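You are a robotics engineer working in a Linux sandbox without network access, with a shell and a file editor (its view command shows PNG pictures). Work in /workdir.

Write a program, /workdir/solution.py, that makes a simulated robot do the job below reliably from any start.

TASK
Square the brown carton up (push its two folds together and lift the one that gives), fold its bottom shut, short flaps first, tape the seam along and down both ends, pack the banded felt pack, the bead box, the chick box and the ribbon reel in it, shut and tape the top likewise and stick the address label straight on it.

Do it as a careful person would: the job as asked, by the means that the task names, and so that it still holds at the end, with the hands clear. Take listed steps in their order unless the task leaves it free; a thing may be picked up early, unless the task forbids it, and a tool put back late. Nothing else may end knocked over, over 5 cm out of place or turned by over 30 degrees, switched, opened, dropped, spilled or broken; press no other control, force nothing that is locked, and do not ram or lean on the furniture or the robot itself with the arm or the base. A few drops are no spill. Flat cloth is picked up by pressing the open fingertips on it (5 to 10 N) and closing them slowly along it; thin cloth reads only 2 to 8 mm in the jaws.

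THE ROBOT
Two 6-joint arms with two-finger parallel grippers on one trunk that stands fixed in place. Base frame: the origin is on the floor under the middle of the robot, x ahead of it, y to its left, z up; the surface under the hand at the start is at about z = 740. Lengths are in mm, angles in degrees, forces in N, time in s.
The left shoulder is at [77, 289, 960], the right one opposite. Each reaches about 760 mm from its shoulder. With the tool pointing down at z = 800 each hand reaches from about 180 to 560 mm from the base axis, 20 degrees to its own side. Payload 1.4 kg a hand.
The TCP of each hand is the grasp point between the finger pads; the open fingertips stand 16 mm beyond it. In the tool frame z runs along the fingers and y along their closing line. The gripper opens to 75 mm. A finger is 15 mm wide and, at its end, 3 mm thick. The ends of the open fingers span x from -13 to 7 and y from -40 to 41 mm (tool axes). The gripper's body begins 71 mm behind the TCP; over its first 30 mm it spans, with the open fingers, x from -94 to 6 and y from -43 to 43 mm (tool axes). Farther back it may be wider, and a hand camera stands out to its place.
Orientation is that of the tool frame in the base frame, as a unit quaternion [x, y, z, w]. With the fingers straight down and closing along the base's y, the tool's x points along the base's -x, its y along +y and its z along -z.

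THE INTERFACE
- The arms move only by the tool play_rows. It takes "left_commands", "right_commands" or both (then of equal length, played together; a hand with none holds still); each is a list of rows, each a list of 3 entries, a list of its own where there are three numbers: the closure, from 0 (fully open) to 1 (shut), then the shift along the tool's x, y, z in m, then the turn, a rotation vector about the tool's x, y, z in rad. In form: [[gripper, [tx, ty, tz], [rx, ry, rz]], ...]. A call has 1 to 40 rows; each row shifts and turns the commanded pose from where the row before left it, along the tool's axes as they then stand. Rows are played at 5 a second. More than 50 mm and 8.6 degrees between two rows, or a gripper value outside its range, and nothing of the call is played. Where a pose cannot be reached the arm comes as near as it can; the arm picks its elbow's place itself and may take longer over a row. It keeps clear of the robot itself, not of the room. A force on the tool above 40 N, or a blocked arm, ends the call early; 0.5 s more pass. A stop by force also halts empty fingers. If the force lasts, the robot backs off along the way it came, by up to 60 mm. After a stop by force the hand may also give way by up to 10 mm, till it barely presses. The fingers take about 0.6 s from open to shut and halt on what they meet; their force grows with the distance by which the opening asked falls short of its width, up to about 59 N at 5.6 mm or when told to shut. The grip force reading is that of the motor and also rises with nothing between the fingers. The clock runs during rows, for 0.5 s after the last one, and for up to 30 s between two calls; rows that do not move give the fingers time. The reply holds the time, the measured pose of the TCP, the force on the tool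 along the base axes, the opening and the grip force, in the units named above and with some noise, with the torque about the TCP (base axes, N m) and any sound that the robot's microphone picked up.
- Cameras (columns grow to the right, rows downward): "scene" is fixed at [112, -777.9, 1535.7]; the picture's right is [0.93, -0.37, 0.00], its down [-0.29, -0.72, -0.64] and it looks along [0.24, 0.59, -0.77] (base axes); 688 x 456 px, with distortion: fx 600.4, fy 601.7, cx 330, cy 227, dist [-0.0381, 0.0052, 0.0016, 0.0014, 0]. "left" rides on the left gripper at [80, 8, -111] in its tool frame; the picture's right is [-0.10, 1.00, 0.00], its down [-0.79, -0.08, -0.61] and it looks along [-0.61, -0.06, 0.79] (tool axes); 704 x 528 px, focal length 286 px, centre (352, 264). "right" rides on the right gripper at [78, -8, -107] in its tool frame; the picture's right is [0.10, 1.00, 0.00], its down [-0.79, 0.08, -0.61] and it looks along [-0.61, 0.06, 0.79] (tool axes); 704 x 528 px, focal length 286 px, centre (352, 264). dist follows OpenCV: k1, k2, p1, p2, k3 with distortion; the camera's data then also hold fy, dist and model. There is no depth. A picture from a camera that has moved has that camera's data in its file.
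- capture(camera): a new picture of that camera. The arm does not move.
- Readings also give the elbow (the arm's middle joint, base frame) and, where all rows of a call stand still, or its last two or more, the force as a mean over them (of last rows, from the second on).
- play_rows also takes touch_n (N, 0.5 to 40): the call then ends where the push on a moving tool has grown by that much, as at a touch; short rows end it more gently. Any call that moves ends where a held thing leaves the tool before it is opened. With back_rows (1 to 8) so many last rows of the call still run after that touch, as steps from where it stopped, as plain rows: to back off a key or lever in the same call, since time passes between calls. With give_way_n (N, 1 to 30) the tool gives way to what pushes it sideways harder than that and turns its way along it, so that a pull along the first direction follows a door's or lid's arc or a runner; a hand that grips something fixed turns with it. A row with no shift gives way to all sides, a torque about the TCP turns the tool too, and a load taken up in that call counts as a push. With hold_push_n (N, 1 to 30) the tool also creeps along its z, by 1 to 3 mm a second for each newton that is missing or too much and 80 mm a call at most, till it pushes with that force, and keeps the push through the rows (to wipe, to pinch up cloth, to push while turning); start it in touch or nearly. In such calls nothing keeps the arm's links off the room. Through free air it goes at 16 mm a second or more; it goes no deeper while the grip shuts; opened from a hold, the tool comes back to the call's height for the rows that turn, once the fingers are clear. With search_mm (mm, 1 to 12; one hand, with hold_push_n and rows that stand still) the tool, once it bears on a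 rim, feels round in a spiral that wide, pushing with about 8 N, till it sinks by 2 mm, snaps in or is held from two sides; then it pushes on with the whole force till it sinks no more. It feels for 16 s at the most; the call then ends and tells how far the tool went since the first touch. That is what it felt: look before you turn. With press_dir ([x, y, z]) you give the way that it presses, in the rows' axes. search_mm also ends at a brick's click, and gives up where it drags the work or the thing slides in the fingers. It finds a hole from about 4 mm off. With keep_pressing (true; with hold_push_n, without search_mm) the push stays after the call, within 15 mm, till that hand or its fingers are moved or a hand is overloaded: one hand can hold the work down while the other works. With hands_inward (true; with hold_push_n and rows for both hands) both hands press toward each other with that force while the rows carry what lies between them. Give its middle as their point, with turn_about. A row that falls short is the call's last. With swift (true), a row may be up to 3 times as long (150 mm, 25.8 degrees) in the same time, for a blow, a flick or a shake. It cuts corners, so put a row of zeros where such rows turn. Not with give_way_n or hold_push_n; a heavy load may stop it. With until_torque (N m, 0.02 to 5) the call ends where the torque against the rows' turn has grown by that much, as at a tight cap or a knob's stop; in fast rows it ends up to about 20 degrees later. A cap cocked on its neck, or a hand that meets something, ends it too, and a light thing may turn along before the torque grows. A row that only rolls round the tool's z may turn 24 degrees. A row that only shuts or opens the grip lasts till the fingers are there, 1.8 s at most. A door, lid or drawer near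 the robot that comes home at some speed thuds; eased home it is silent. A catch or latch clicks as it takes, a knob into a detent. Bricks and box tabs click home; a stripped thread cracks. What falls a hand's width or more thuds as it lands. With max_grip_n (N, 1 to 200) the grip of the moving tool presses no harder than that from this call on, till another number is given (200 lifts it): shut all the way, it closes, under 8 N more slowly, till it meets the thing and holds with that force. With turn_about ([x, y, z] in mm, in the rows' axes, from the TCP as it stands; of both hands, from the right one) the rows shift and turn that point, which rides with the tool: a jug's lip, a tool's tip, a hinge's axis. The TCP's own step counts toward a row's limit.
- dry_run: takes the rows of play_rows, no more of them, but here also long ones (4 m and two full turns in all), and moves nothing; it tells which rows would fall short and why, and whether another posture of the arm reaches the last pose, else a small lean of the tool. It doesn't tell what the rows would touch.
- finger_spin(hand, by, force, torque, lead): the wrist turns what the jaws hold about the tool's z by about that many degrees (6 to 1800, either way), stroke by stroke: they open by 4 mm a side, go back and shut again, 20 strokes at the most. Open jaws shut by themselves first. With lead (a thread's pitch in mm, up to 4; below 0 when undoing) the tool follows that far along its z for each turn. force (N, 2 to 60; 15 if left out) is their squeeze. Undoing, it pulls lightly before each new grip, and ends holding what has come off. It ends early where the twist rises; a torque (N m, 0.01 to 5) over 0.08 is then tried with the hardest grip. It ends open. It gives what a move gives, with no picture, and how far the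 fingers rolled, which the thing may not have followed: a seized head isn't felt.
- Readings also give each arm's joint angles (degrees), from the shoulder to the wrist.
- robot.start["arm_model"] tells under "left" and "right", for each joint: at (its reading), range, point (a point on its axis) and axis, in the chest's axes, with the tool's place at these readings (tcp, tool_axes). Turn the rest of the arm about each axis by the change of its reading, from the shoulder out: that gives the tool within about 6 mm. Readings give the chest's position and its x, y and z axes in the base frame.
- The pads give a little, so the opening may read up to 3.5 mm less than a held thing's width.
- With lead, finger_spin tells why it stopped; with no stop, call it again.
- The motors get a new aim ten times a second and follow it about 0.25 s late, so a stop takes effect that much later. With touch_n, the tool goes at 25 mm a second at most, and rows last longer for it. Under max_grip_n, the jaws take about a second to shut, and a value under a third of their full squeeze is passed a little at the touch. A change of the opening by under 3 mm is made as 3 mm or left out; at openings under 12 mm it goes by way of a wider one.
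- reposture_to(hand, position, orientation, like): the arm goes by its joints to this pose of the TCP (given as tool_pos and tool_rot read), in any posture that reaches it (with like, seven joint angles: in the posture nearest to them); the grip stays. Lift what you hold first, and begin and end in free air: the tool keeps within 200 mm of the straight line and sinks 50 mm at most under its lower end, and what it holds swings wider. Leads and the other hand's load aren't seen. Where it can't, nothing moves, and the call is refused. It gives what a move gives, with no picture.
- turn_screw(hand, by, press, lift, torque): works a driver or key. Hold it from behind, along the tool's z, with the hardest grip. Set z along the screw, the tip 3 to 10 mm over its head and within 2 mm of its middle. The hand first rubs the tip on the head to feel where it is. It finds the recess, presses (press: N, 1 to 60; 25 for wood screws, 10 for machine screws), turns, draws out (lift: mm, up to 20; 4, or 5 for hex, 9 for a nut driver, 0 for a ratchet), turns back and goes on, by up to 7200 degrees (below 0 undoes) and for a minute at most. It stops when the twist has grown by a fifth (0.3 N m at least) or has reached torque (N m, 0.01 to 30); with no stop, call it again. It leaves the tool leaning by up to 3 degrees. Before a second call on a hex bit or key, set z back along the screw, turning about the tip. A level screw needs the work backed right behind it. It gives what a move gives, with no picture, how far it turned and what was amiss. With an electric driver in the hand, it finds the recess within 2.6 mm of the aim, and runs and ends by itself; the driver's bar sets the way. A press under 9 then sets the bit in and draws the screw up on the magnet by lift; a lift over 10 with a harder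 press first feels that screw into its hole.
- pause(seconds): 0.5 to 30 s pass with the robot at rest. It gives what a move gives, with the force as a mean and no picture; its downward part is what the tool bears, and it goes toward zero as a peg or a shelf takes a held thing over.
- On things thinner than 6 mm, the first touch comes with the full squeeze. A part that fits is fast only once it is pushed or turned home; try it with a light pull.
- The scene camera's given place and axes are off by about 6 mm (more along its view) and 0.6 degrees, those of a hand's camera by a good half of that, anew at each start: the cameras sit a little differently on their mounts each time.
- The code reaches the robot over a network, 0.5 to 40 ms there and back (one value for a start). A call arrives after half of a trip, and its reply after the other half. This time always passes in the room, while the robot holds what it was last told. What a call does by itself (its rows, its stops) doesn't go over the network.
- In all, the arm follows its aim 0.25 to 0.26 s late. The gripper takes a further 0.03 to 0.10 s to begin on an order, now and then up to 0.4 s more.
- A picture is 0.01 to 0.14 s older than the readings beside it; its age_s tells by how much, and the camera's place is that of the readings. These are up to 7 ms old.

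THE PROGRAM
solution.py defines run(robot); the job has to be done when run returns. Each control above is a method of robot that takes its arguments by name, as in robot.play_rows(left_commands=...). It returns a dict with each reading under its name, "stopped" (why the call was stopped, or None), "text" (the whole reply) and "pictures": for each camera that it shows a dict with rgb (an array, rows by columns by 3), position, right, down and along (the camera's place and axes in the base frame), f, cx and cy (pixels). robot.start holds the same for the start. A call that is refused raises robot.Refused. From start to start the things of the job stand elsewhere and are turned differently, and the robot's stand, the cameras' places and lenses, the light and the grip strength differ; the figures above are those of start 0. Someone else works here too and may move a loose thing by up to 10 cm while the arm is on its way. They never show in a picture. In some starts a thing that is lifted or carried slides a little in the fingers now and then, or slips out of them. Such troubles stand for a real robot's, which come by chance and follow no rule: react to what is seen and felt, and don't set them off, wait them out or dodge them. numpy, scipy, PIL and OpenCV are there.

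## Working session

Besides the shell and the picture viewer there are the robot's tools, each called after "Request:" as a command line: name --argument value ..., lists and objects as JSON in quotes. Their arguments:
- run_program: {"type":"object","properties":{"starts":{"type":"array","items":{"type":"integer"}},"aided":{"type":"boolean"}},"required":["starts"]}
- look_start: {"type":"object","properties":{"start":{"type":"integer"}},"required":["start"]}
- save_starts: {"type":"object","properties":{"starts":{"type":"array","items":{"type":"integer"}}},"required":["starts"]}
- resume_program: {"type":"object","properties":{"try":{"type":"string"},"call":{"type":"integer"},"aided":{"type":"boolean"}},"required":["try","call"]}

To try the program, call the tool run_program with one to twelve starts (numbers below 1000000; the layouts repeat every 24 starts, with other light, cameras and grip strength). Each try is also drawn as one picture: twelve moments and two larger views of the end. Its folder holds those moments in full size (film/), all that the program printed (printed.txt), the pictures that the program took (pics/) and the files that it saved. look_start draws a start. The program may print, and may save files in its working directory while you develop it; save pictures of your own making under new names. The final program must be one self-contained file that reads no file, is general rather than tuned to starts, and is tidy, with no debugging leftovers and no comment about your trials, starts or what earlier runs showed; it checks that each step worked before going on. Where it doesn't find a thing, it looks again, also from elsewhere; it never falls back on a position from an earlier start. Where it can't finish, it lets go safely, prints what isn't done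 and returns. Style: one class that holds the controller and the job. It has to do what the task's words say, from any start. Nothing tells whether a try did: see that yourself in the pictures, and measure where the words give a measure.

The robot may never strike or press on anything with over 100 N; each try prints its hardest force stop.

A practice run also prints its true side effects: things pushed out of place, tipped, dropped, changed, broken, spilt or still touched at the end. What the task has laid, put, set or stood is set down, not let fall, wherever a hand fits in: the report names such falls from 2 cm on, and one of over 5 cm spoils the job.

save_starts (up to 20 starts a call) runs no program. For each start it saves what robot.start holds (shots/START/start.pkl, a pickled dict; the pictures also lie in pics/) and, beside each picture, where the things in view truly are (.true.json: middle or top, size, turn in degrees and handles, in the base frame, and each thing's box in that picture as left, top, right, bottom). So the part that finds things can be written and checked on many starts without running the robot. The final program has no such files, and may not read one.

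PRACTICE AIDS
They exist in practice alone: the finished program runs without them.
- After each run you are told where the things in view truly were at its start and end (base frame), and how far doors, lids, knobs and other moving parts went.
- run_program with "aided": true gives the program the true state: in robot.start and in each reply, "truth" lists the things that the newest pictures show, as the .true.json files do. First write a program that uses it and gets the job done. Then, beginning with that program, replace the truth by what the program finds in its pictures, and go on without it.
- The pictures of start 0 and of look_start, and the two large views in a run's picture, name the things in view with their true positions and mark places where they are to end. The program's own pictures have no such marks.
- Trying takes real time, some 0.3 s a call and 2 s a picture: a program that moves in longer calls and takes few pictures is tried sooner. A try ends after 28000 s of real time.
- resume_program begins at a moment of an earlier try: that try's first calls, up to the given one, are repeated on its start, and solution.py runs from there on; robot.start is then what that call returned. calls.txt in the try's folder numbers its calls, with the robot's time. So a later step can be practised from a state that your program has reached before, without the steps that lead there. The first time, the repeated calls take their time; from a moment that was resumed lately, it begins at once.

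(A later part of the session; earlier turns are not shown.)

```bash
cd /workdir; ls; wc -l src/*.py dev.py x2.py x.py exp.py; cat src/10_geometry.py
```

```text
__pycache__
c0.txt
c1.txt
cal1.py
cal2.py
cal3.py
cal4.py
core.py
dev.py
exp.py
fake.py
fk.sh
fr.py
geo.py
kin.py
last.sh
lay.py
lib.py
ortho.py
pics
runs
s_tape.py
shots
solution.py
src
st
start0
tile.py
v
x.py
x2.py
  172 src/10_geometry.py
  265 src/30_control.py
   95 dev.py
   45 x2.py
  106 x.py
   76 exp.py
  759 total
"""Square up a flat carton, tape its bottom, pack it, tape its top and label it.

Lengths are in mm, angles in degrees and forces in N, all in the base frame.
"""
import cv2
import numpy as np
from scipy.optimize import least_squares
from scipy.spatial.transform import Rotation

X, Y, Z = np.eye(3)
TABLE = 740.0
SIDE = {"left": 1, "right": -1}
OTHER = {"left": "right", "right": "left"}

# The arms: link lengths, joint ranges and joint stiffness (N m per rad).
UPPER_ARM, FOREARM, ELBOW_BEND, WRIST = 264.0, 252.2, 13.76, 73.9
WRIST_TO_TCP = np.array([44.0, 0.0, 166.4])
LOWEST = np.array([-148.0, -88.0, 31.0, -88.0, 2.0, -118.0])
HIGHEST = np.array([173.0, 118.0, 175.0, 88.0, 178.0, 118.0])
STIFFNESS = np.array([80.0, 80.0, 80.0, 10.0, 10.0, 10.0])
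STROKE = 75.0
ARMS_APART = 30.0

# The hand as balls: a finger in rows of (z, x from, x to, radius), the rest as (x, y, z, radius).
FINGER_ROWS = ((14, -6, 5, 2), (4, -17, 3, 3.5), (-8, -27, 2, 5), (-22, -38, 0, 7), (-37, -56, -3, 10),
               (-56, -81, -6, 13.5))
HAND_BALLS = ([(x, y, -90, 22) for x in (-74, -44, -14) for y in (-25, 25)]
              + [(-44, 0, z, 33) for z in (-120, -145, -166)]
              + [(x, 0, -119, 10) for x in (5, 25, 45, 62)] + [(88, 0, -119, 24)])

# The carton: half the distances between its creases, its card and its flaps.
HALF_LENGTH, HALF_WIDTH, HALF_HEIGHT, SHORT_CREASE = 110.0, 75.0, 48.0, 44.9
CARD, FLAP = 3.5, 76.0


class Trouble(Exception):
    """A step of the job can't be done."""


def vec(*values):
    return np.array(values, float)


def unit(v):
    v = np.asarray(v, float)
    return v / np.linalg.norm(v, axis=-1, keepdims=True)


def sin(deg):
    return np.sin(np.radians(deg))


def cos(deg):
    return np.cos(np.radians(deg))


def arctan(y, x):
    return np.degrees(np.arctan2(y, x))


def times(amount, direction):
    """Amounts of any shape, each along a direction."""
    return np.asarray(amount, float)[..., None] * direction


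def apply(matrix, v):
    return (matrix @ np.asarray(v, float)[..., None])[..., 0]


def turn(axis, deg):
    """Rotation matrices about an axis; both arguments broadcast."""
    cross = np.cross(np.eye(3), unit(axis)[..., None, :])
    deg = np.asarray(deg, float)[..., None, None]
    return np.eye(3) + sin(deg) * cross + (1 - cos(deg)) * (cross @ cross)


def frame(z, x):
    """Axes, as columns, with the given z and an x as near as may be to the given one."""
    z, x = np.broadcast_arrays(unit(z), np.asarray(x, float))
    x = unit(x - z * (x * z).sum(-1, keepdims=True))
    return np.stack([x, np.cross(z, x), z], -1)


def heading(deg):
    return times(cos(deg), X) + times(sin(deg), Y)


def angle_between(a, b):
    return np.degrees(np.arccos(np.clip(((a * b).sum((-1, -2)) - 1) / 2, -1, 1)))


def combinations(*choices):
    """Every combination of the choices."""
    return [a.ravel() for a in np.meshgrid(*[np.asarray(c, float) for c in choices], indexing="ij")]


def blend(knots, at):
    """Rows on the polygon through the knots, at fractional knot numbers."""
    knots = np.asarray(knots, float)
    low = np.clip(np.floor(at).astype(int), 0, max(len(knots) - 2, 0))
    share = (at - low).reshape(-1, *[1] * (knots.ndim - 1))
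    return knots[low] * (1 - share) + knots[np.minimum(low + 1, len(knots) - 1)] * share


def forward(hand, q):
    """The TCP, the tool's axes, the arm's joints and the wrist link's axes, as the motors reckon them."""
    side = SIDE[hand]
    q = np.moveaxis(np.asarray(q, float), -1, 0)
    swing = turn(Z, -side * q[0])
    points = [vec(60, 300 * side, 960) + 20 * swing[..., 0]]
    for length, lean in ((UPPER_ARM, q[1]), (FOREARM, q[1] + q[2] - ELBOW_BEND), (WRIST, q[1] + q[2] + q[3])):
        points.append(points[-1] + length * (times(sin(lean), swing[..., 0]) + times(cos(lean), Z)))
    link = swing @ turn(Y, q[1] + q[2] + q[3])
    axes = link @ turn(X, side * (90 - q[4])) @ turn(Z, -side * q[5])
    return points[-1] + axes @ WRIST_TO_TCP, axes, points, link


def inverse(hand, position, axes):
    """The joint angles for a pose of the TCP; out of reach, the elbow is straight."""
    side = SIDE[hand]
    wrist = position - axes @ WRIST_TO_TCP - vec(60, 300 * side, 960)
    swing = arctan(wrist[..., 1], wrist[..., 0])
    local = turn(Z, -swing) @ axes
    pitch = (arctan(local[..., 0, 2], local[..., 2, 2]) + 60) % 360 - 60
    yaw = np.degrees(np.arcsin(np.clip(-local[..., 1, 2], -1, 1)))
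    rest = turn(X, -yaw) @ turn(Y, -pitch) @ local
    out = np.hypot(wrist[..., 0], wrist[..., 1]) - 20 - WRIST * sin(pitch)
    up = wrist[..., 2] - WRIST * cos(pitch)
    span = np.hypot(out, up)
    bend = np.degrees(np.arccos(np.clip((span ** 2 - UPPER_ARM ** 2 - FOREARM ** 2) / (2 * UPPER_ARM * FOREARM), -1, 1)))
    lean = arctan(out, up) - arctan(FOREARM * sin(bend), UPPER_ARM + FOREARM * cos(bend))
    q = [-side * swing, lean, bend + ELBOW_BEND, pitch - lean - bend - ELBOW_BEND, 90 - side * yaw,
         -side * arctan(rest[..., 1, 0], rest[..., 0, 0])]
    return np.stack(q, -1)


def margin(q):
    """How far the joints are from the ends of their ranges."""
    return np.minimum(q - LOWEST, HIGHEST - q).min(-1)


def attitudes(step=13, most=105):
    """Tool axes spread evenly over all that point down or lean by up to the given angle."""
    ways = [times(sin(tilt), heading(np.linspace(0, 360, 1 + int(360 * sin(tilt) / step), endpoint=False))) - cos(tilt) * Z
            for tilt in np.arange(0, most, step)]
    upright = frame(np.vstack(ways), vec(0.01, 0.003, 1))
    return (upright[:, None] @ turn(Z, np.arange(0, 360, 15))).reshape(-1, 3, 3)


def hand_balls(opening):
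    """Balls (x, y, z, radius) that fill the hand, in tool axes."""
    fingers = [(x, side * (opening / 2 + r), z, r) for z, first, last, r in FINGER_ROWS for side in (1, -1)
               for x in np.linspace(first, last, 2 + int((last - first) / (1.5 * r + 9)))]
    return np.array(fingers + HAND_BALLS, float)


def block_gaps(centres, blocks):
    """The distance of each point from the nearest block; a block is (centre, axes, half size)."""
    middle, axes, half = (np.array(part, np.float32) for part in zip(*blocks))
    columns = axes.transpose(1, 2, 0).reshape(3, -1)
    local = centres.astype(np.float32) @ columns - np.einsum("mi,mij->jm", middle, axes).ravel()
    beyond = np.abs(local).reshape(*local.shape[:-1], 3, len(half)) - half.T
    outside = np.sqrt((np.maximum(beyond, 0) ** 2).sum(-2))
    return (outside + np.minimum(beyond.max(-2), 0)).min(-1)


def ball_gaps(balls, others):
    """The least distance between two sets of balls, each (centres, radii)."""
    (a, radii), (b, other_radii) = balls, others
    squares = (a * a).sum(-1)[..., :, None] + (b * b).sum(-1)[..., None, :] - 2 * a @ np.swapaxes(b, -1, -2)
    return (np.sqrt(np.maximum(squares, 0)) - radii[:, None] - other_radii).min((-1, -2))
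```

```bash
cd /workdir; cat src/30_control.py
```

```text
class Packer:
    """The controller of both arms, and the job."""

    def __init__(self, robot):
        self.robot = robot
        self.reading = robot.start
        self.random = np.random.default_rng(0)
        self.joint_error = {hand: np.zeros(6) for hand in SIDE}
        self.base_error = {hand: np.zeros(3) for hand in SIDE}
        self.mount_error = {hand: np.zeros(6) for hand in SIDE}
        self.aim = {hand: self.angles(hand) for hand in SIDE}
        self.sag = {hand: np.zeros(6) for hand in SIDE}
        self.opening = {hand: STROKE for hand in SIDE}
        self.load = {hand: np.zeros((0, 4)) for hand in SIDE}
        self.blocks = {"table": (vec(500, 0, TABLE - 100), np.eye(3), vec(900, 1200, 100)),
                       "stand": (vec(-20, 0, 600), np.eye(3), vec(150, 400, 295))}

    # ------------------------------------------------------------------ kinematics

    def angles(self, hand):
        """The arm's joint angles as they read now."""
        axes = Rotation.from_quat(self.reading[hand + "_tool_rot"]).as_matrix()
        fine = inverse(hand, np.array(self.reading[hand + "_tool_pos"], float), axes)
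        coarse = np.delete(np.array(self.reading[hand + "_joint angles"], float), 2)
        return fine if np.abs(fine - coarse).max() < 1 else coarse

    def pose(self, hand, q=None, point=(0, 0, 0)):
        """Where a point of the tool truly is, and the tool's axes, at these joint readings or now."""
        q = self.angles(hand) if q is None else q
        position, axes = forward(hand, q + self.joint_error[hand])[:2]
        return position + self.base_error[hand] + apply(axes, point), axes

    def solve(self, hand, place, axes, point=(0, 0, 0)):
        """Joint readings that bring a point of the tool to a place."""
        position = place - apply(axes, point) - self.base_error[hand]
        return inverse(hand, position, np.broadcast_to(axes, position.shape + (3,))) - self.joint_error[hand]

    def jacobian(self, hand, q, point):
        """The point's motion (m) for a radian of each joint, one joint a row."""
        position, axes, (shoulder, elbow, wrist, neck), link = forward(hand, q + self.joint_error[hand])
        place, side, across = position + apply(axes, point), SIDE[hand], link[..., 1]
        joints = ((-side * Z, vec(60, 300 * side, 0)), (across, shoulder), (across, elbow), (across, wrist),
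                  (-side * link[..., 0], neck), (-side * axes[..., 2], neck))
        return np.stack([np.cross(axis, place - origin) for axis, origin in joints], -2) / 1000

    def loaded(self, hand, q, force, point):
        """The aim at which the soft arm stands at q while the point pushes with the force."""
        return q + np.degrees(apply(self.jacobian(hand, q, point), force) / STIFFNESS)

    def push(self, hand, point):
        """The force with which a point of the tool pushes, from how far the joints have given way."""
        q = self.angles(hand)
        weight = 1 / vec(6, 6, 6, 1, 1, 1)
        torque = STIFFNESS * np.radians(self.aim[hand] - self.sag[hand] - q)
        return np.linalg.lstsq(weight[:, None] * self.jacobian(hand, q, point), weight * torque, rcond=None)[0]

    # ------------------------------------------------------------------ planning

    def balls(self, hand, q, opening=None):
        """Centres and radii of the balls that fill the hand, its load and the arm."""
        position, axes, (shoulder, elbow, wrist, neck), link = forward(hand, q + self.joint_error[hand])
        local = np.vstack([hand_balls(self.opening[hand] if opening is None else opening), self.load[hand]])
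        arm = [neck + link @ vec(-60, 0, 0), neck + link @ vec(-55, 0, -45), wrist]
        arm += [wrist + (elbow - wrist) * share for share in (0.2, 0.4, 0.6, 0.8, 1)]
        arm += [elbow + (shoulder - elbow) * share for share in (0.25, 0.5)]
        centres = np.concatenate([position[..., None, :] + local[:, :3] @ np.swapaxes(axes, -1, -2),
                                  np.stack(arm, -2)], -2)
        return centres + self.base_error[hand], np.r_[local[:, 3], 42, 32, 42, [38] * 5, 40, 40]

    def clearance(self, hand, q, blocks, opening=None, touching=False):
        """The least gap to the blocks; if the fingertips touch, a smaller gap counts as much near them."""
        centres, radii = self.balls(hand, q, opening)
        gaps = block_gaps(centres, blocks) - radii
        if touching:
            behind = 16 - hand_balls(0)[:, 2]
            fingers = gaps[..., :len(behind)]
            fingers[...] = np.where(behind < 5, 25, fingers * np.maximum(50 / behind, 1))
        return gaps.min(-1)

    def arms_gap(self, hand, q, other_q, opening=None, other_opening=None):
        return ball_gaps(self.balls(hand, q, opening), self.balls(OTHER[hand], other_q, other_opening))

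    def surroundings(self, *without):
        return [block for name, block in self.blocks.items() if not name.startswith(without)]

    def plan(self, hand, knots, point, opening, beside=None, rigid=False, touching=False):
        """The best way through knots, each of which offers many poses for a point of the tool.

        A knot is a dict of place, axes, blocks and, if need be, force and dislike. A rigid way takes the same one
        of the poses at every knot. The other arm stands at beside, or goes through it knot by knot.
        """
        found = []
        for knot in knots:
            q = self.solve(hand, knot["place"], knot["axes"], point).reshape(-1, 6)
            room = np.minimum(margin(q), margin(self.loaded(hand, q, knot.get("force", 0 * Z), point)))
            found.append((q, np.where(room > 1.5, np.maximum(14 - room, 0) ** 2 / 25 + knot.get("dislike", 0), np.inf)))
        able = np.isfinite(sum(cost for _, cost in found)) if rigid else True
        total, trail = None, []
        for number, (knot, (q, cost)) in enumerate(zip(knots, found)):
            index = np.flatnonzero(able & np.isfinite(cost))
            gap = self.clearance(hand, q[index], knot["blocks"], opening, touching)
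            index, cost = index[gap > 0], (cost[index] + np.maximum(22 - gap, 0) ** 3 / 700)[gap > 0]
            if beside is not None:
                other = beside["q"][number] if isinstance(beside, dict) else beside
                gap = self.arms_gap(hand, q[index], other, opening, beside["opening"] if isinstance(beside, dict) else None)
                index, cost = index[gap > ARMS_APART], (cost + np.maximum(55 - gap, 0) ** 2 / 150)[gap > ARMS_APART]
            if not len(index):
                return None
            before = np.zeros(len(index), int)
            if total is not None:
                last, last_q = trail[-1][:2]
                a, b = q[index], last_q
                step = ((a * a).sum(1)[:, None] + (b * b).sum(1) - 2 * a @ b.T) / 300
                step = np.where(index[:, None] == last, step, np.inf if rigid else step + step ** 2 / 8 + 0.3) + total
                before, cost = step.argmin(1), cost + step.min(1)
            total = cost
            trail.append((index, q[index], before))
            if rigid:
                able = np.isin(np.arange(len(q)), index)
        choice, indices, way = total.argmin(), [], []
        for index, q, before in trail[::-1]:
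            indices, way, choice = [index[choice]] + indices, [q[choice]] + way, before[choice]
        force = np.array([knot.get("force", 0 * Z) for knot in knots])
        return dict(q=np.array(way), aims=self.loaded(hand, np.array(way), force, point), index=indices[0],
                    cost=total.min(), opening=opening)

    def plan_one(self, hand, what, knots, point, opening, **manner):
        way = self.plan(hand, knots, point, opening, self.angles(OTHER[hand]), **manner)
        if way is None:
            raise Trouble(f"the {hand} hand finds no way to {what}")
        return way

    def plan_both(self, what, tasks):
        """Ways for both hands that keep clear of each other; a task holds the arguments of plan."""
        pairs = []
        for hand in SIDE:
            first = self.plan(hand, **tasks[hand])
            second = first and self.plan(OTHER[hand], beside=first, **tasks[OTHER[hand]])
            if second:
                pairs.append({hand: first, OTHER[hand]: second})
        if not pairs:
            raise Trouble(f"the hands find no way to {what}")
        return min(pairs, key=lambda pair: sum(way["cost"] for way in pair.values()))

    def route(self, hand, goal, other_q, blocks, opening):
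        """Knots of a way through free air from the arm's aim to the goal, or None."""
        start = self.angles(hand)
        other = self.balls(OTHER[hand], other_q)
        share = np.linspace(0, 1, 8, endpoint=False)[:, None]

        def gaps(q):
            balls = self.balls(hand, q, opening)
            return np.minimum((block_gaps(balls[0], blocks) - balls[1]).min(-1), ball_gaps(balls, other) - ARMS_APART + 15)

        def rate(vias):
            knots = np.concatenate([np.broadcast_to(start, (len(vias), 1, 6)), vias,
                                    np.broadcast_to(goal, (len(vias), 1, 6))], 1)
            legs = np.diff(knots, axis=1)
            q = (knots[:, :-1, None] + legs[:, :, None] * share).reshape(len(vias), -1, 6)
            length = np.linalg.norm(legs * vec(2, 2, 1.5, 1, 1, 0.7), axis=-1)
            gap = gaps(q)
            crowding = (np.maximum(35 - gap, 0) ** 2 * np.repeat(length + 3, len(share), 1)).sum(1) / 1500
            return length.sum(1) + crowding + 30 * np.maximum(least - gap.min(1), 0)

        least = min(12, gaps(np.array([start, goal])).min() - 2)
        straight = start + (goal - start) * np.linspace(0, 1, 5)[1:-1, None]
        if gaps(start + (goal - start) * np.linspace(0, 1, 40)[:, None]).min() > min(30, least + 1.5):
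            if least < 12 or rate(straight[None])[0] < 1.2 * np.linalg.norm((goal - start) * vec(2, 2, 1.5, 1, 1, 0.7)):
                return np.array([goal])
        for attempt in range(4):
            vias, cost = straight, np.inf
            for spread in (22 + 10 * attempt, 20, 14, 14, 9, 9, 6, 6, 4, 3):
                noise = self.random.normal(size=(40, 3, 6)) * 0.6 + self.random.normal(size=(40, 1, 6)) * 0.8
                noise *= self.random.random((40, 3, 1)) * (self.random.random((40, 1, 6)) < 0.7)
                trials = np.clip(vias + spread * noise, LOWEST + vec(4, 4, 4, 4, 6, 4), HIGHEST - vec(4, 4, 4, 4, 6, 4))
                costs = rate(trials)
                if costs.min() < cost:
                    vias, cost = trials[costs.argmin()], costs.min()
            knots = np.vstack([start, vias, goal])
            if gaps(blend(knots, np.linspace(0, 4, 120))).min() > least - 2:
                return knots[1:]
        return None

    # ------------------------------------------------------------------ moving

    def call(self, name, **arguments):
        reply = getattr(self.robot, name)(**arguments)
        self.reading = {**self.reading, **reply}
        return reply

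    def play(self, ways, openings=None, mm=10.0, deg=3.0, **manner):
        """Take the arms' aims through knots, knot by knot together; tells whether they got through."""
        for hand in ways:
            self.opening[hand] = (openings or {}).get(hand, self.opening[hand])
        knots = {hand: np.vstack([self.aim[hand], way]) for hand, way in ways.items()}
        count = max(len(way) for way in knots.values()) - 1
        fine = np.linspace(0, count, 24 * count + 1)
        effort = np.full(len(fine) - 1, 1e-4)
        for hand, way in knots.items():
            q = blend(way, fine * (len(way) - 1) / count)
            position, axes = forward(hand, q)[:2]
            effort = np.max([effort, np.linalg.norm(np.diff(position, axis=0), axis=1) / mm,
                             angle_between(axes[1:], axes[:-1]) / deg, np.abs(np.diff(q, axis=0)).max(1) / 10], 0)
        effort = np.r_[0, np.cumsum(effort)]
        steps = np.interp(np.linspace(0, effort[-1], int(np.ceil(effort[-1])) + 1), effort, fine)
        for first in range(0, len(steps) - 1, 40):
            commands, ends = {}, {}
            for hand, way in knots.items():
                q = blend(way, steps[first:first + 41] * (len(way) - 1) / count)
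                position, axes = forward(hand, q)[:2]
                back = np.swapaxes(axes[:-1], 1, 2)
                shifts = apply(back, np.diff(position, axis=0)) / 1000
                turns = Rotation.from_matrix(back @ axes[1:]).as_rotvec()
                closure = float(1 - self.opening[hand] / STROKE)
                commands[hand + "_commands"] = [[closure, s.tolist(), t.tolist()] for s, t in zip(shifts, turns)]
                ends[hand] = q[-1]
            reading = self.call("play_rows", **commands, **manner)
            if reading["stopped"] or any("out of reach" in key for key in reading):
                self.aim.update({hand: self.angles(hand) for hand in ways})
                return False
            self.aim.update(ends)
        return True

    def jaws(self, hand, opening, **manner):
        """Open or shut the jaws and tell how wide they stand."""
        self.opening[hand] = opening
        row = [float(1 - opening / STROKE), [0, 0, 0], [0, 0, 0]]
        return self.call("play_rows", **{hand + "_commands": [row] * 2}, **manner)[hand + "_grip_width"]

    def travel(self, goals, openings=None, blocks=None, mm=40.0, deg=7.5):
        """Take one arm or both through free air to new joint angles."""
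        blocks = blocks or self.surroundings()
        openings = {hand: (openings or {}).get(hand, self.opening[hand]) for hand in goals}
        widest = {hand: max(openings[hand], self.opening[hand]) for hand in goals}
        for order in (list(goals), list(goals)[::-1])[:len(goals)]:
            places, ways = {hand: self.angles(hand) for hand in SIDE}, {}
            for hand in order:
                ways[hand] = self.route(hand, goals[hand], places[OTHER[hand]], blocks, widest[hand])
                places[hand] = goals[hand]
            if all(way is not None for way in ways.values()):
                break
        else:
            raise Trouble("there is no free way for the arms")
        moves = [{hand: way} for hand, way in ways.items()]
        if len(ways) == 2:
            both = [blend(np.vstack([self.aim[hand], ways[hand]]), np.linspace(0, len(ways[hand]), 40)) for hand in SIDE]
            if self.arms_gap("left", *both, widest["left"], widest["right"]).min() > ARMS_APART:
                moves = [ways]
        for move in moves:
            if not self.play(move, openings, mm, deg):
                raise Trouble("an arm was stopped on its way")

    def arrive(self, ways, blocks=None):
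        """Travel to the first knots of planned ways and learn how far the arms sag there."""
        self.travel({hand: way["q"][0] + self.sag[hand] for hand, way in ways.items()},
                    {hand: way["opening"] for hand, way in ways.items()}, blocks)
        for hand in ways:
            self.sag[hand] += 0.7 * (self.aim[hand] - self.angles(hand) - self.sag[hand])

    def follow(self, ways, knots, mm=8.0, deg=3.0):
        """Go through some knots of planned ways, with their forces."""
        aims = {hand: np.clip(way["aims"][knots] + self.sag[hand], LOWEST + 0.3, HIGHEST - 0.3) for hand, way in ways.items()}
        if not self.play(aims, mm=mm, deg=deg):
            raise Trouble("an arm was stopped at its work")
```

```bash
cd /workdir; cat dev.py; cat x2.py; cat fk.sh
```

```text
"dev layer: truth, logging, resume"
import sys,os,glob,pickle,builtins,time,traceback
exec(compile(''.join(open(f).read() for f in sorted(glob.glob('/workdir/src/*.py'))),'/workdir/core.py','exec'))
open('/workdir/core.py','w').write(''.join(open(f).read() for f in sorted(glob.glob('/workdir/src/*.py'))))
A=vec
INRUN='/runs/' in os.getcwd(); _log=open('log.txt','w') if INRUN else sys.stdout
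def print(*a,**k): builtins.print(*a,**k,file=_log,flush=True)
def f0(v): return '['+' '.join('%.0f'%x for x in np.ravel(v))+']'
def f1(v): return '['+' '.join('%.1f'%x for x in np.ravel(v))+']'
def f2(v): return '['+' '.join('%.2f'%x for x in np.ravel(v))+']'
CAL0={'left':(A(-0.52,0.84,-0.10,0.68,0.69,1.11),A(-2.13,-2.05,5.12),A(-0.30,-0.34,6.84,0.12,-0.18,-0.04)),'right':(A(0.65,0.14,0.44,-0.97,2.31,0.85),A(3.71,2.62,-2.31),A(11.12,1.28,-12.51,-0.02,-0.42,-0.07))}
CAL1={'left':(A(-1.39,0.88,0,-1.26,-0.17,-0.90),A(-13.17,-8.39,0.87),A(-3.61,-3.27,-2.15,-0.24,0.17,0.02)),'right':(A(-0.08,-0.75,0.52,-5.53,0.48,0.76),A(-21.67,1.47,-0.17),A(-4.33,0.26,6.04,-0.08,-0.05,0.06))}
def load_state(run,call):
    return pickle.load(open(glob.glob('/workdir/runs/%03d_*/state/%d.pk'%(run,call))[0],'rb'))
class Mock:
    "kinematic stand-in for the robot"
    class Refused(Exception): pass
    def __init__(s,start): s.start=start; s.r=dict(start); s.P=None
    def play_rows(s,**kw):
        r={k:v for k,v in s.r.items() if 'reach' not in k}; r['stopped']=None
        for h in SIDE:
            for i,(g,t,w) in enumerate(kw.get(h+'_commands',[])):
                assert np.linalg.norm(t)<=.05 and np.linalg.norm(w)<=.1501,(t,w)
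                p,R=s.P[h]; p=p+R@A(*t)*1000; R=R@Rotation.from_rotvec(w).as_matrix(); q=inverse(h,p,R)
                if (q<LOWEST-A(0,0,17,0,0,0)).any() or (q>HIGHEST).any(): r[h+' hand out of reach']=(i,f0(p),f0(q)); break
                s.P[h]=(p,R); r[h+'_joint angles']=list(np.insert(q,2,0)); r[h+'_grip_width']=75*(1-g); r[h+'_tool_pos']=p; r[h+'_tool_rot']=Rotation.from_matrix(R).as_quat()
        r['t']+=.5+.2*max(len(kw.get(h+'_commands',[])) for h in SIDE); s.r=r; return r
    def pause(s,seconds): return s.r
    def capture(s,camera): return dict(s.r,pictures={camera:pickle.load(open('/workdir/shots/1/start.pkl','rb'))['pictures'][camera]})
class Dev(Packer):
    def __init__(s,robot,cal=None,at=None):
        "at=(run,call): resume"
        if robot is None:
            if isinstance(at,tuple): st=load_state(*at); robot=Mock(st['reading'])
            else:
                import json; r=pickle.load(open('/workdir/shots/%d/start.pkl'%(at or 1),'rb')); r['truth']=[t for j in glob.glob('/workdir/shots/%d/pics/*.true.json'%(at or 1)) for t in json.load(open(j))['things']]; robot=Mock(r)
        super().__init__(robot); s.T={}; s.calls=0; s.mem={}; s.verbose=True
        if isinstance(at,tuple):
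            try: s.__dict__.update(load_state(*at))
            except IndexError:
                print('no state'); s.calls=at[1]
                for h in SIDE: s.opening[h]=s.reading[h+'_grip_width']
            s.reading=robot.start
        for h,c in (cal or {}).items(): s.joint_error[h],s.base_error[h],s.mount_error[h]=c
        if isinstance(robot,Mock): robot.P={h:forward(h,s.aim[h])[:2] for h in SIDE}
        s.note(); s.dirty=False
    def note(s):
        t=s.reading.get('truth') or []; s.T.update({x['name']:x for x in t}); s.fresh={x['name'] for x in t}
    def save(s):
        if INRUN and s.dirty:
            os.makedirs('state',exist_ok=True); d={k:v for k,v in s.__dict__.items() if k not in('robot','verbose')}; d['reading']={k:v for k,v in s.reading.items() if k!='pictures'}
            if 'after' in d: d['aim']={**d['aim'],**d.pop('after')}
            pickle.dump(d,open('state/%d.pk'%s.calls,'wb')); s.dirty=False
    def call(s,name,**kw):
        r=super().call(name,**kw); s.calls+=1; s.note(); s.dirty=True
        extra={k:v for k,v in r.items() if not k.startswith(('left_','right_','chest','left joints','right joints','stopped')) and k not in('t','taken','text','truth','pictures','arm_model')}
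        if r.get('stopped') or extra: print('  !!',s.calls,(r.get('stopped') or '')[:200],extra)
        return r
    def play(s,*a,**k):
        ok=super().play(*a,**k); s.save(); return ok
    def jaws(s,*a,**k):
        w=super().jaws(*a,**k); s.save(); return w
    def say(s,*a): print('%3d %5.1f'%(s.calls,s.reading['t']),*a)
    def snap(s,cam,name=None):
        pic=s.call('capture',camera=cam)['pictures'][cam]; s.save()
        if name and INRUN: cv2.imwrite(name+'.png',pic['rgb'][...,::-1]); pickle.dump(dict(pic=pic,q={h:s.angles(h) for h in SIDE},truth=s.reading.get('truth')),open(name+'.pkl','wb'))
        return pic
    def flaps(s):
        return ' '.join('%s:%.0f'%(''.join(w[0] for w in n.split()[2:]),t['now']) for n,t in sorted(s.T.items()) if n in s.fresh and 'now' in t and abs(t['now'])>0.6 and 'back wall' not in n and 'left wall' not in n)
    def true_box(s):
        T=s.T; th=[T[k]['now'] for k in('brown carton left wall','brown carton right wall') if k in s.fresh]; th=th[0] if th else 90
        ct,st=cos(th),sin(th); M=[];W=[]
        wall={'front':A(-75*ct,75*st+1.75,0),'back':A(75*ct,-75*st-1.75,0),'left':A(-110-1.75*st,-1.75*ct,0),'right':A(110+1.75*st,1.75*ct,0)}
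        for k,p in wall.items():
            nm='brown carton' if k=='front' else 'brown carton %s wall'%k
            if nm in s.fresh: M.append(p); W.append(T[nm]['centre'])
            for end,sg in(('top',1),('bottom',-1)):
                nm='brown carton %s %s flap'%(k,end)
                if nm in s.fresh: M.append(p+Z*sg*(48 if k in('front','back') else 44.9)); W.append(T[nm]['pivot'])
        if len(M)<3: return np.zeros(3),np.eye(3)
        M,W=np.array(M),np.array(W,float); R=Rotation.align_vectors(W-W.mean(0),M-M.mean(0))[0].as_matrix()
        return W.mean(0)-R@M.mean(0),R
    def show(s,name=None,cam='scene'):
        if name is not None: s.snap(cam,name)
        c,B=s.true_box(); s.say('BOX',f0(c),'x',f2(B[:,0]),'z',f2(B[:,2]),s.flaps()); return c,B
    def true_things(s):
        for n,t in s.T.items():
            if 'size' in t and 'centre' in t and 'carton' not in n and 'label' not in n: s.blocks[n]=(A(*t['centre']),turn(Z,t['yaw']),A(*t['size'])/2)
        if 'address label' in s.T:
            t=s.T['address label']; R=turn(Z,t['yaw']); s.blocks['feeder']=(A(*t['centre'][:2],778)+R@A(0,15,0),R,A(60,72,40))
def guarded(f):
    def run(robot):
        try: f(robot)
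        except Exception: print(traceback.format_exc()[-900:])
    return run
from dev import *
def upright(c,B):
    B=B*(A(1,1,1) if B[2,2]>0 else A(1,-1,-1)); return c,frame(Z,B[:,0]*-np.sign(B[1,0]))   # x toward the right hand
SIDES={'right':(0,1),'left':(0,-1),'far':(1,1),'near':(1,-1)}
def hinge(box,name):
    c,B=box; k,s=SIDES[name]; out=s*B[:,k]
    return c+out*((HALF_LENGTH,HALF_WIDTH)[k]+CARD/2)+Z*(SHORT_CREASE,HALF_HEIGHT)[k],out,(HALF_WIDTH,HALF_LENGTH)[k]
def flap_point(box,name,deg,r,along=0,off=CARD/2):
    h,out,_=hinge(box,name); d=times(cos(deg),Z)-times(sin(deg),out); nrm=times(cos(deg),out)+times(sin(deg),Z)
    return h+np.asarray(r,float)[...,None]*d+off*nrm+times(along,np.cross(Z,out))
def flap_normal(box,name,deg): return times(cos(deg),hinge(box,name)[1])+times(sin(deg),Z)
def carton_blocks(box,angles):
    bl=[]
    for name in SIDES:
        h,out,half=hinge(box,name); foot=A(*h[:2],TABLE)
        bl.append(((h+foot)/2,frame(Z,out),A(CARD/2,half,(h[2]-TABLE)/2)))
        a=angles.get(name,0)
        if a is not None: bl.append((flap_point(box,name,a,FLAP/2,off=0),frame(cos(a)*Z-sin(a)*out,cos(a)*out+sin(a)*Z),A(CARD/2,half,FLAP/2)))
    return bl
TIP=A(-.5,0,16); ATT=attitudes()
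def tip_knot(P,N,F,blocks,R=ATT):
    R=R if R is not ATT else ATT; n=apply(np.swapaxes(R,-1,-2),N)
    return dict(place=P+times(np.abs(n)@A(7.5,3,0),N),axes=R,force=-F*N,blocks=blocks,dislike=np.where(n[...,2]>.15,np.inf,(1+n[...,2])*.5))
def rep(g,W):
    for h,w in W.items():
        R=g.pose(h,w['q'])[1]; print('  ',h,'cost %.1f'%w['cost'],'margin %.0f'%margin(w['aims']).min(),'z',f2(R[0,:,2]),f2(R[-1,:,2]),'x',f2(R[0,:,0]),f2(R[-1,:,0]),'steps',f0(angle_between(R[1:],R[:-1])))
def errs(g,W,k): return ' '.join(f0(g.pose(h,None,TIP)[0]-g.pose(h,W[h]['q'][k],TIP)[0])+f1(g.push(h,TIP)) for h in W)
def slide(g,box,goal,F=5,angles={}):
    (c0,B0),(c1,B1)=box,goal; a=arctan(B0[:,1]@B1[:,0],B0[:,0]@B1[:,0]); K={h:[] for h in SIDE}
    for s,gap,f in((0,25,0),(0,0,0),(0,0,F),(.15,0,F),(.3,0,F),(.5,0,F),(.75,0,F),(1,0,F),(1,0,0),(1,25,0)):
        b=(c0+(c1-c0)*s,turn(Z,a*s)@B0)
        for h in SIDE: N=hinge(b,h)[1]; K[h].append(tip_knot(b[0]+N*(113.5+gap),N,f,g.surroundings()+carton_blocks(b,angles)))
    t=time.time(); W=g.plan_both('slide',{h:dict(knots=K[h],point=TIP,opening=0,touching=True) for h in SIDE}); rep(g,W); print('plan %.1f s'%(time.time()-t))
    g.arrive(W,g.surroundings()+carton_blocks(box,angles)); 
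    for k in range(1,len(K['left'])):
        g.follow(W,[k]); c,B=upright(*g.true_box()); print(*[f0(B.T@(g.pose(h,None,TIP)[0]-c)) for h in SIDE],errs(g,W,k),end=''); g.show()
def fold(g,box,names,steps,others,back,mock=False,fine=True):
    K={h:[tip_knot(flap_point(box,names[h],d,r),flap_normal(box,names[h],d),f,g.surroundings()+carton_blocks(box,{**others,**{n:max(d,0) for n in names.values()}})) for d,r,f in steps] for h in SIDE}
    t=time.time(); W=g.plan_both('fold',{h:dict(knots=K[h],point=TIP,opening=0,touching=True) for h in SIDE}); rep(g,W); print('plan %.1f s'%(time.time()-t))
    g.arrive(W,g.surroundings()+carton_blocks(box,others)); n=len(steps)
    for ks in ([[k] for k in range(1,n)] if fine else [list(range(1,n))]):
        g.follow(W,ks); print(steps[ks[-1]][0],errs(g,W,ks[-1]),end=''); c,B=g.show()
        if not mock and (np.linalg.norm(c-box[0])>25 or abs(B[:,0]@box[1][:,1])>.2): return False
    g.play({h:W[h]['q'][n-2:back-1:-1] for h in SIDE},mm=12,deg=5); g.show()
    return True
#!/bin/bash
cd /tmp && python3 -c "
import runpy; runpy.run_path('/workdir/solution.py')['run'](None)" 2>&1 | tail -n ${1:-25}
```

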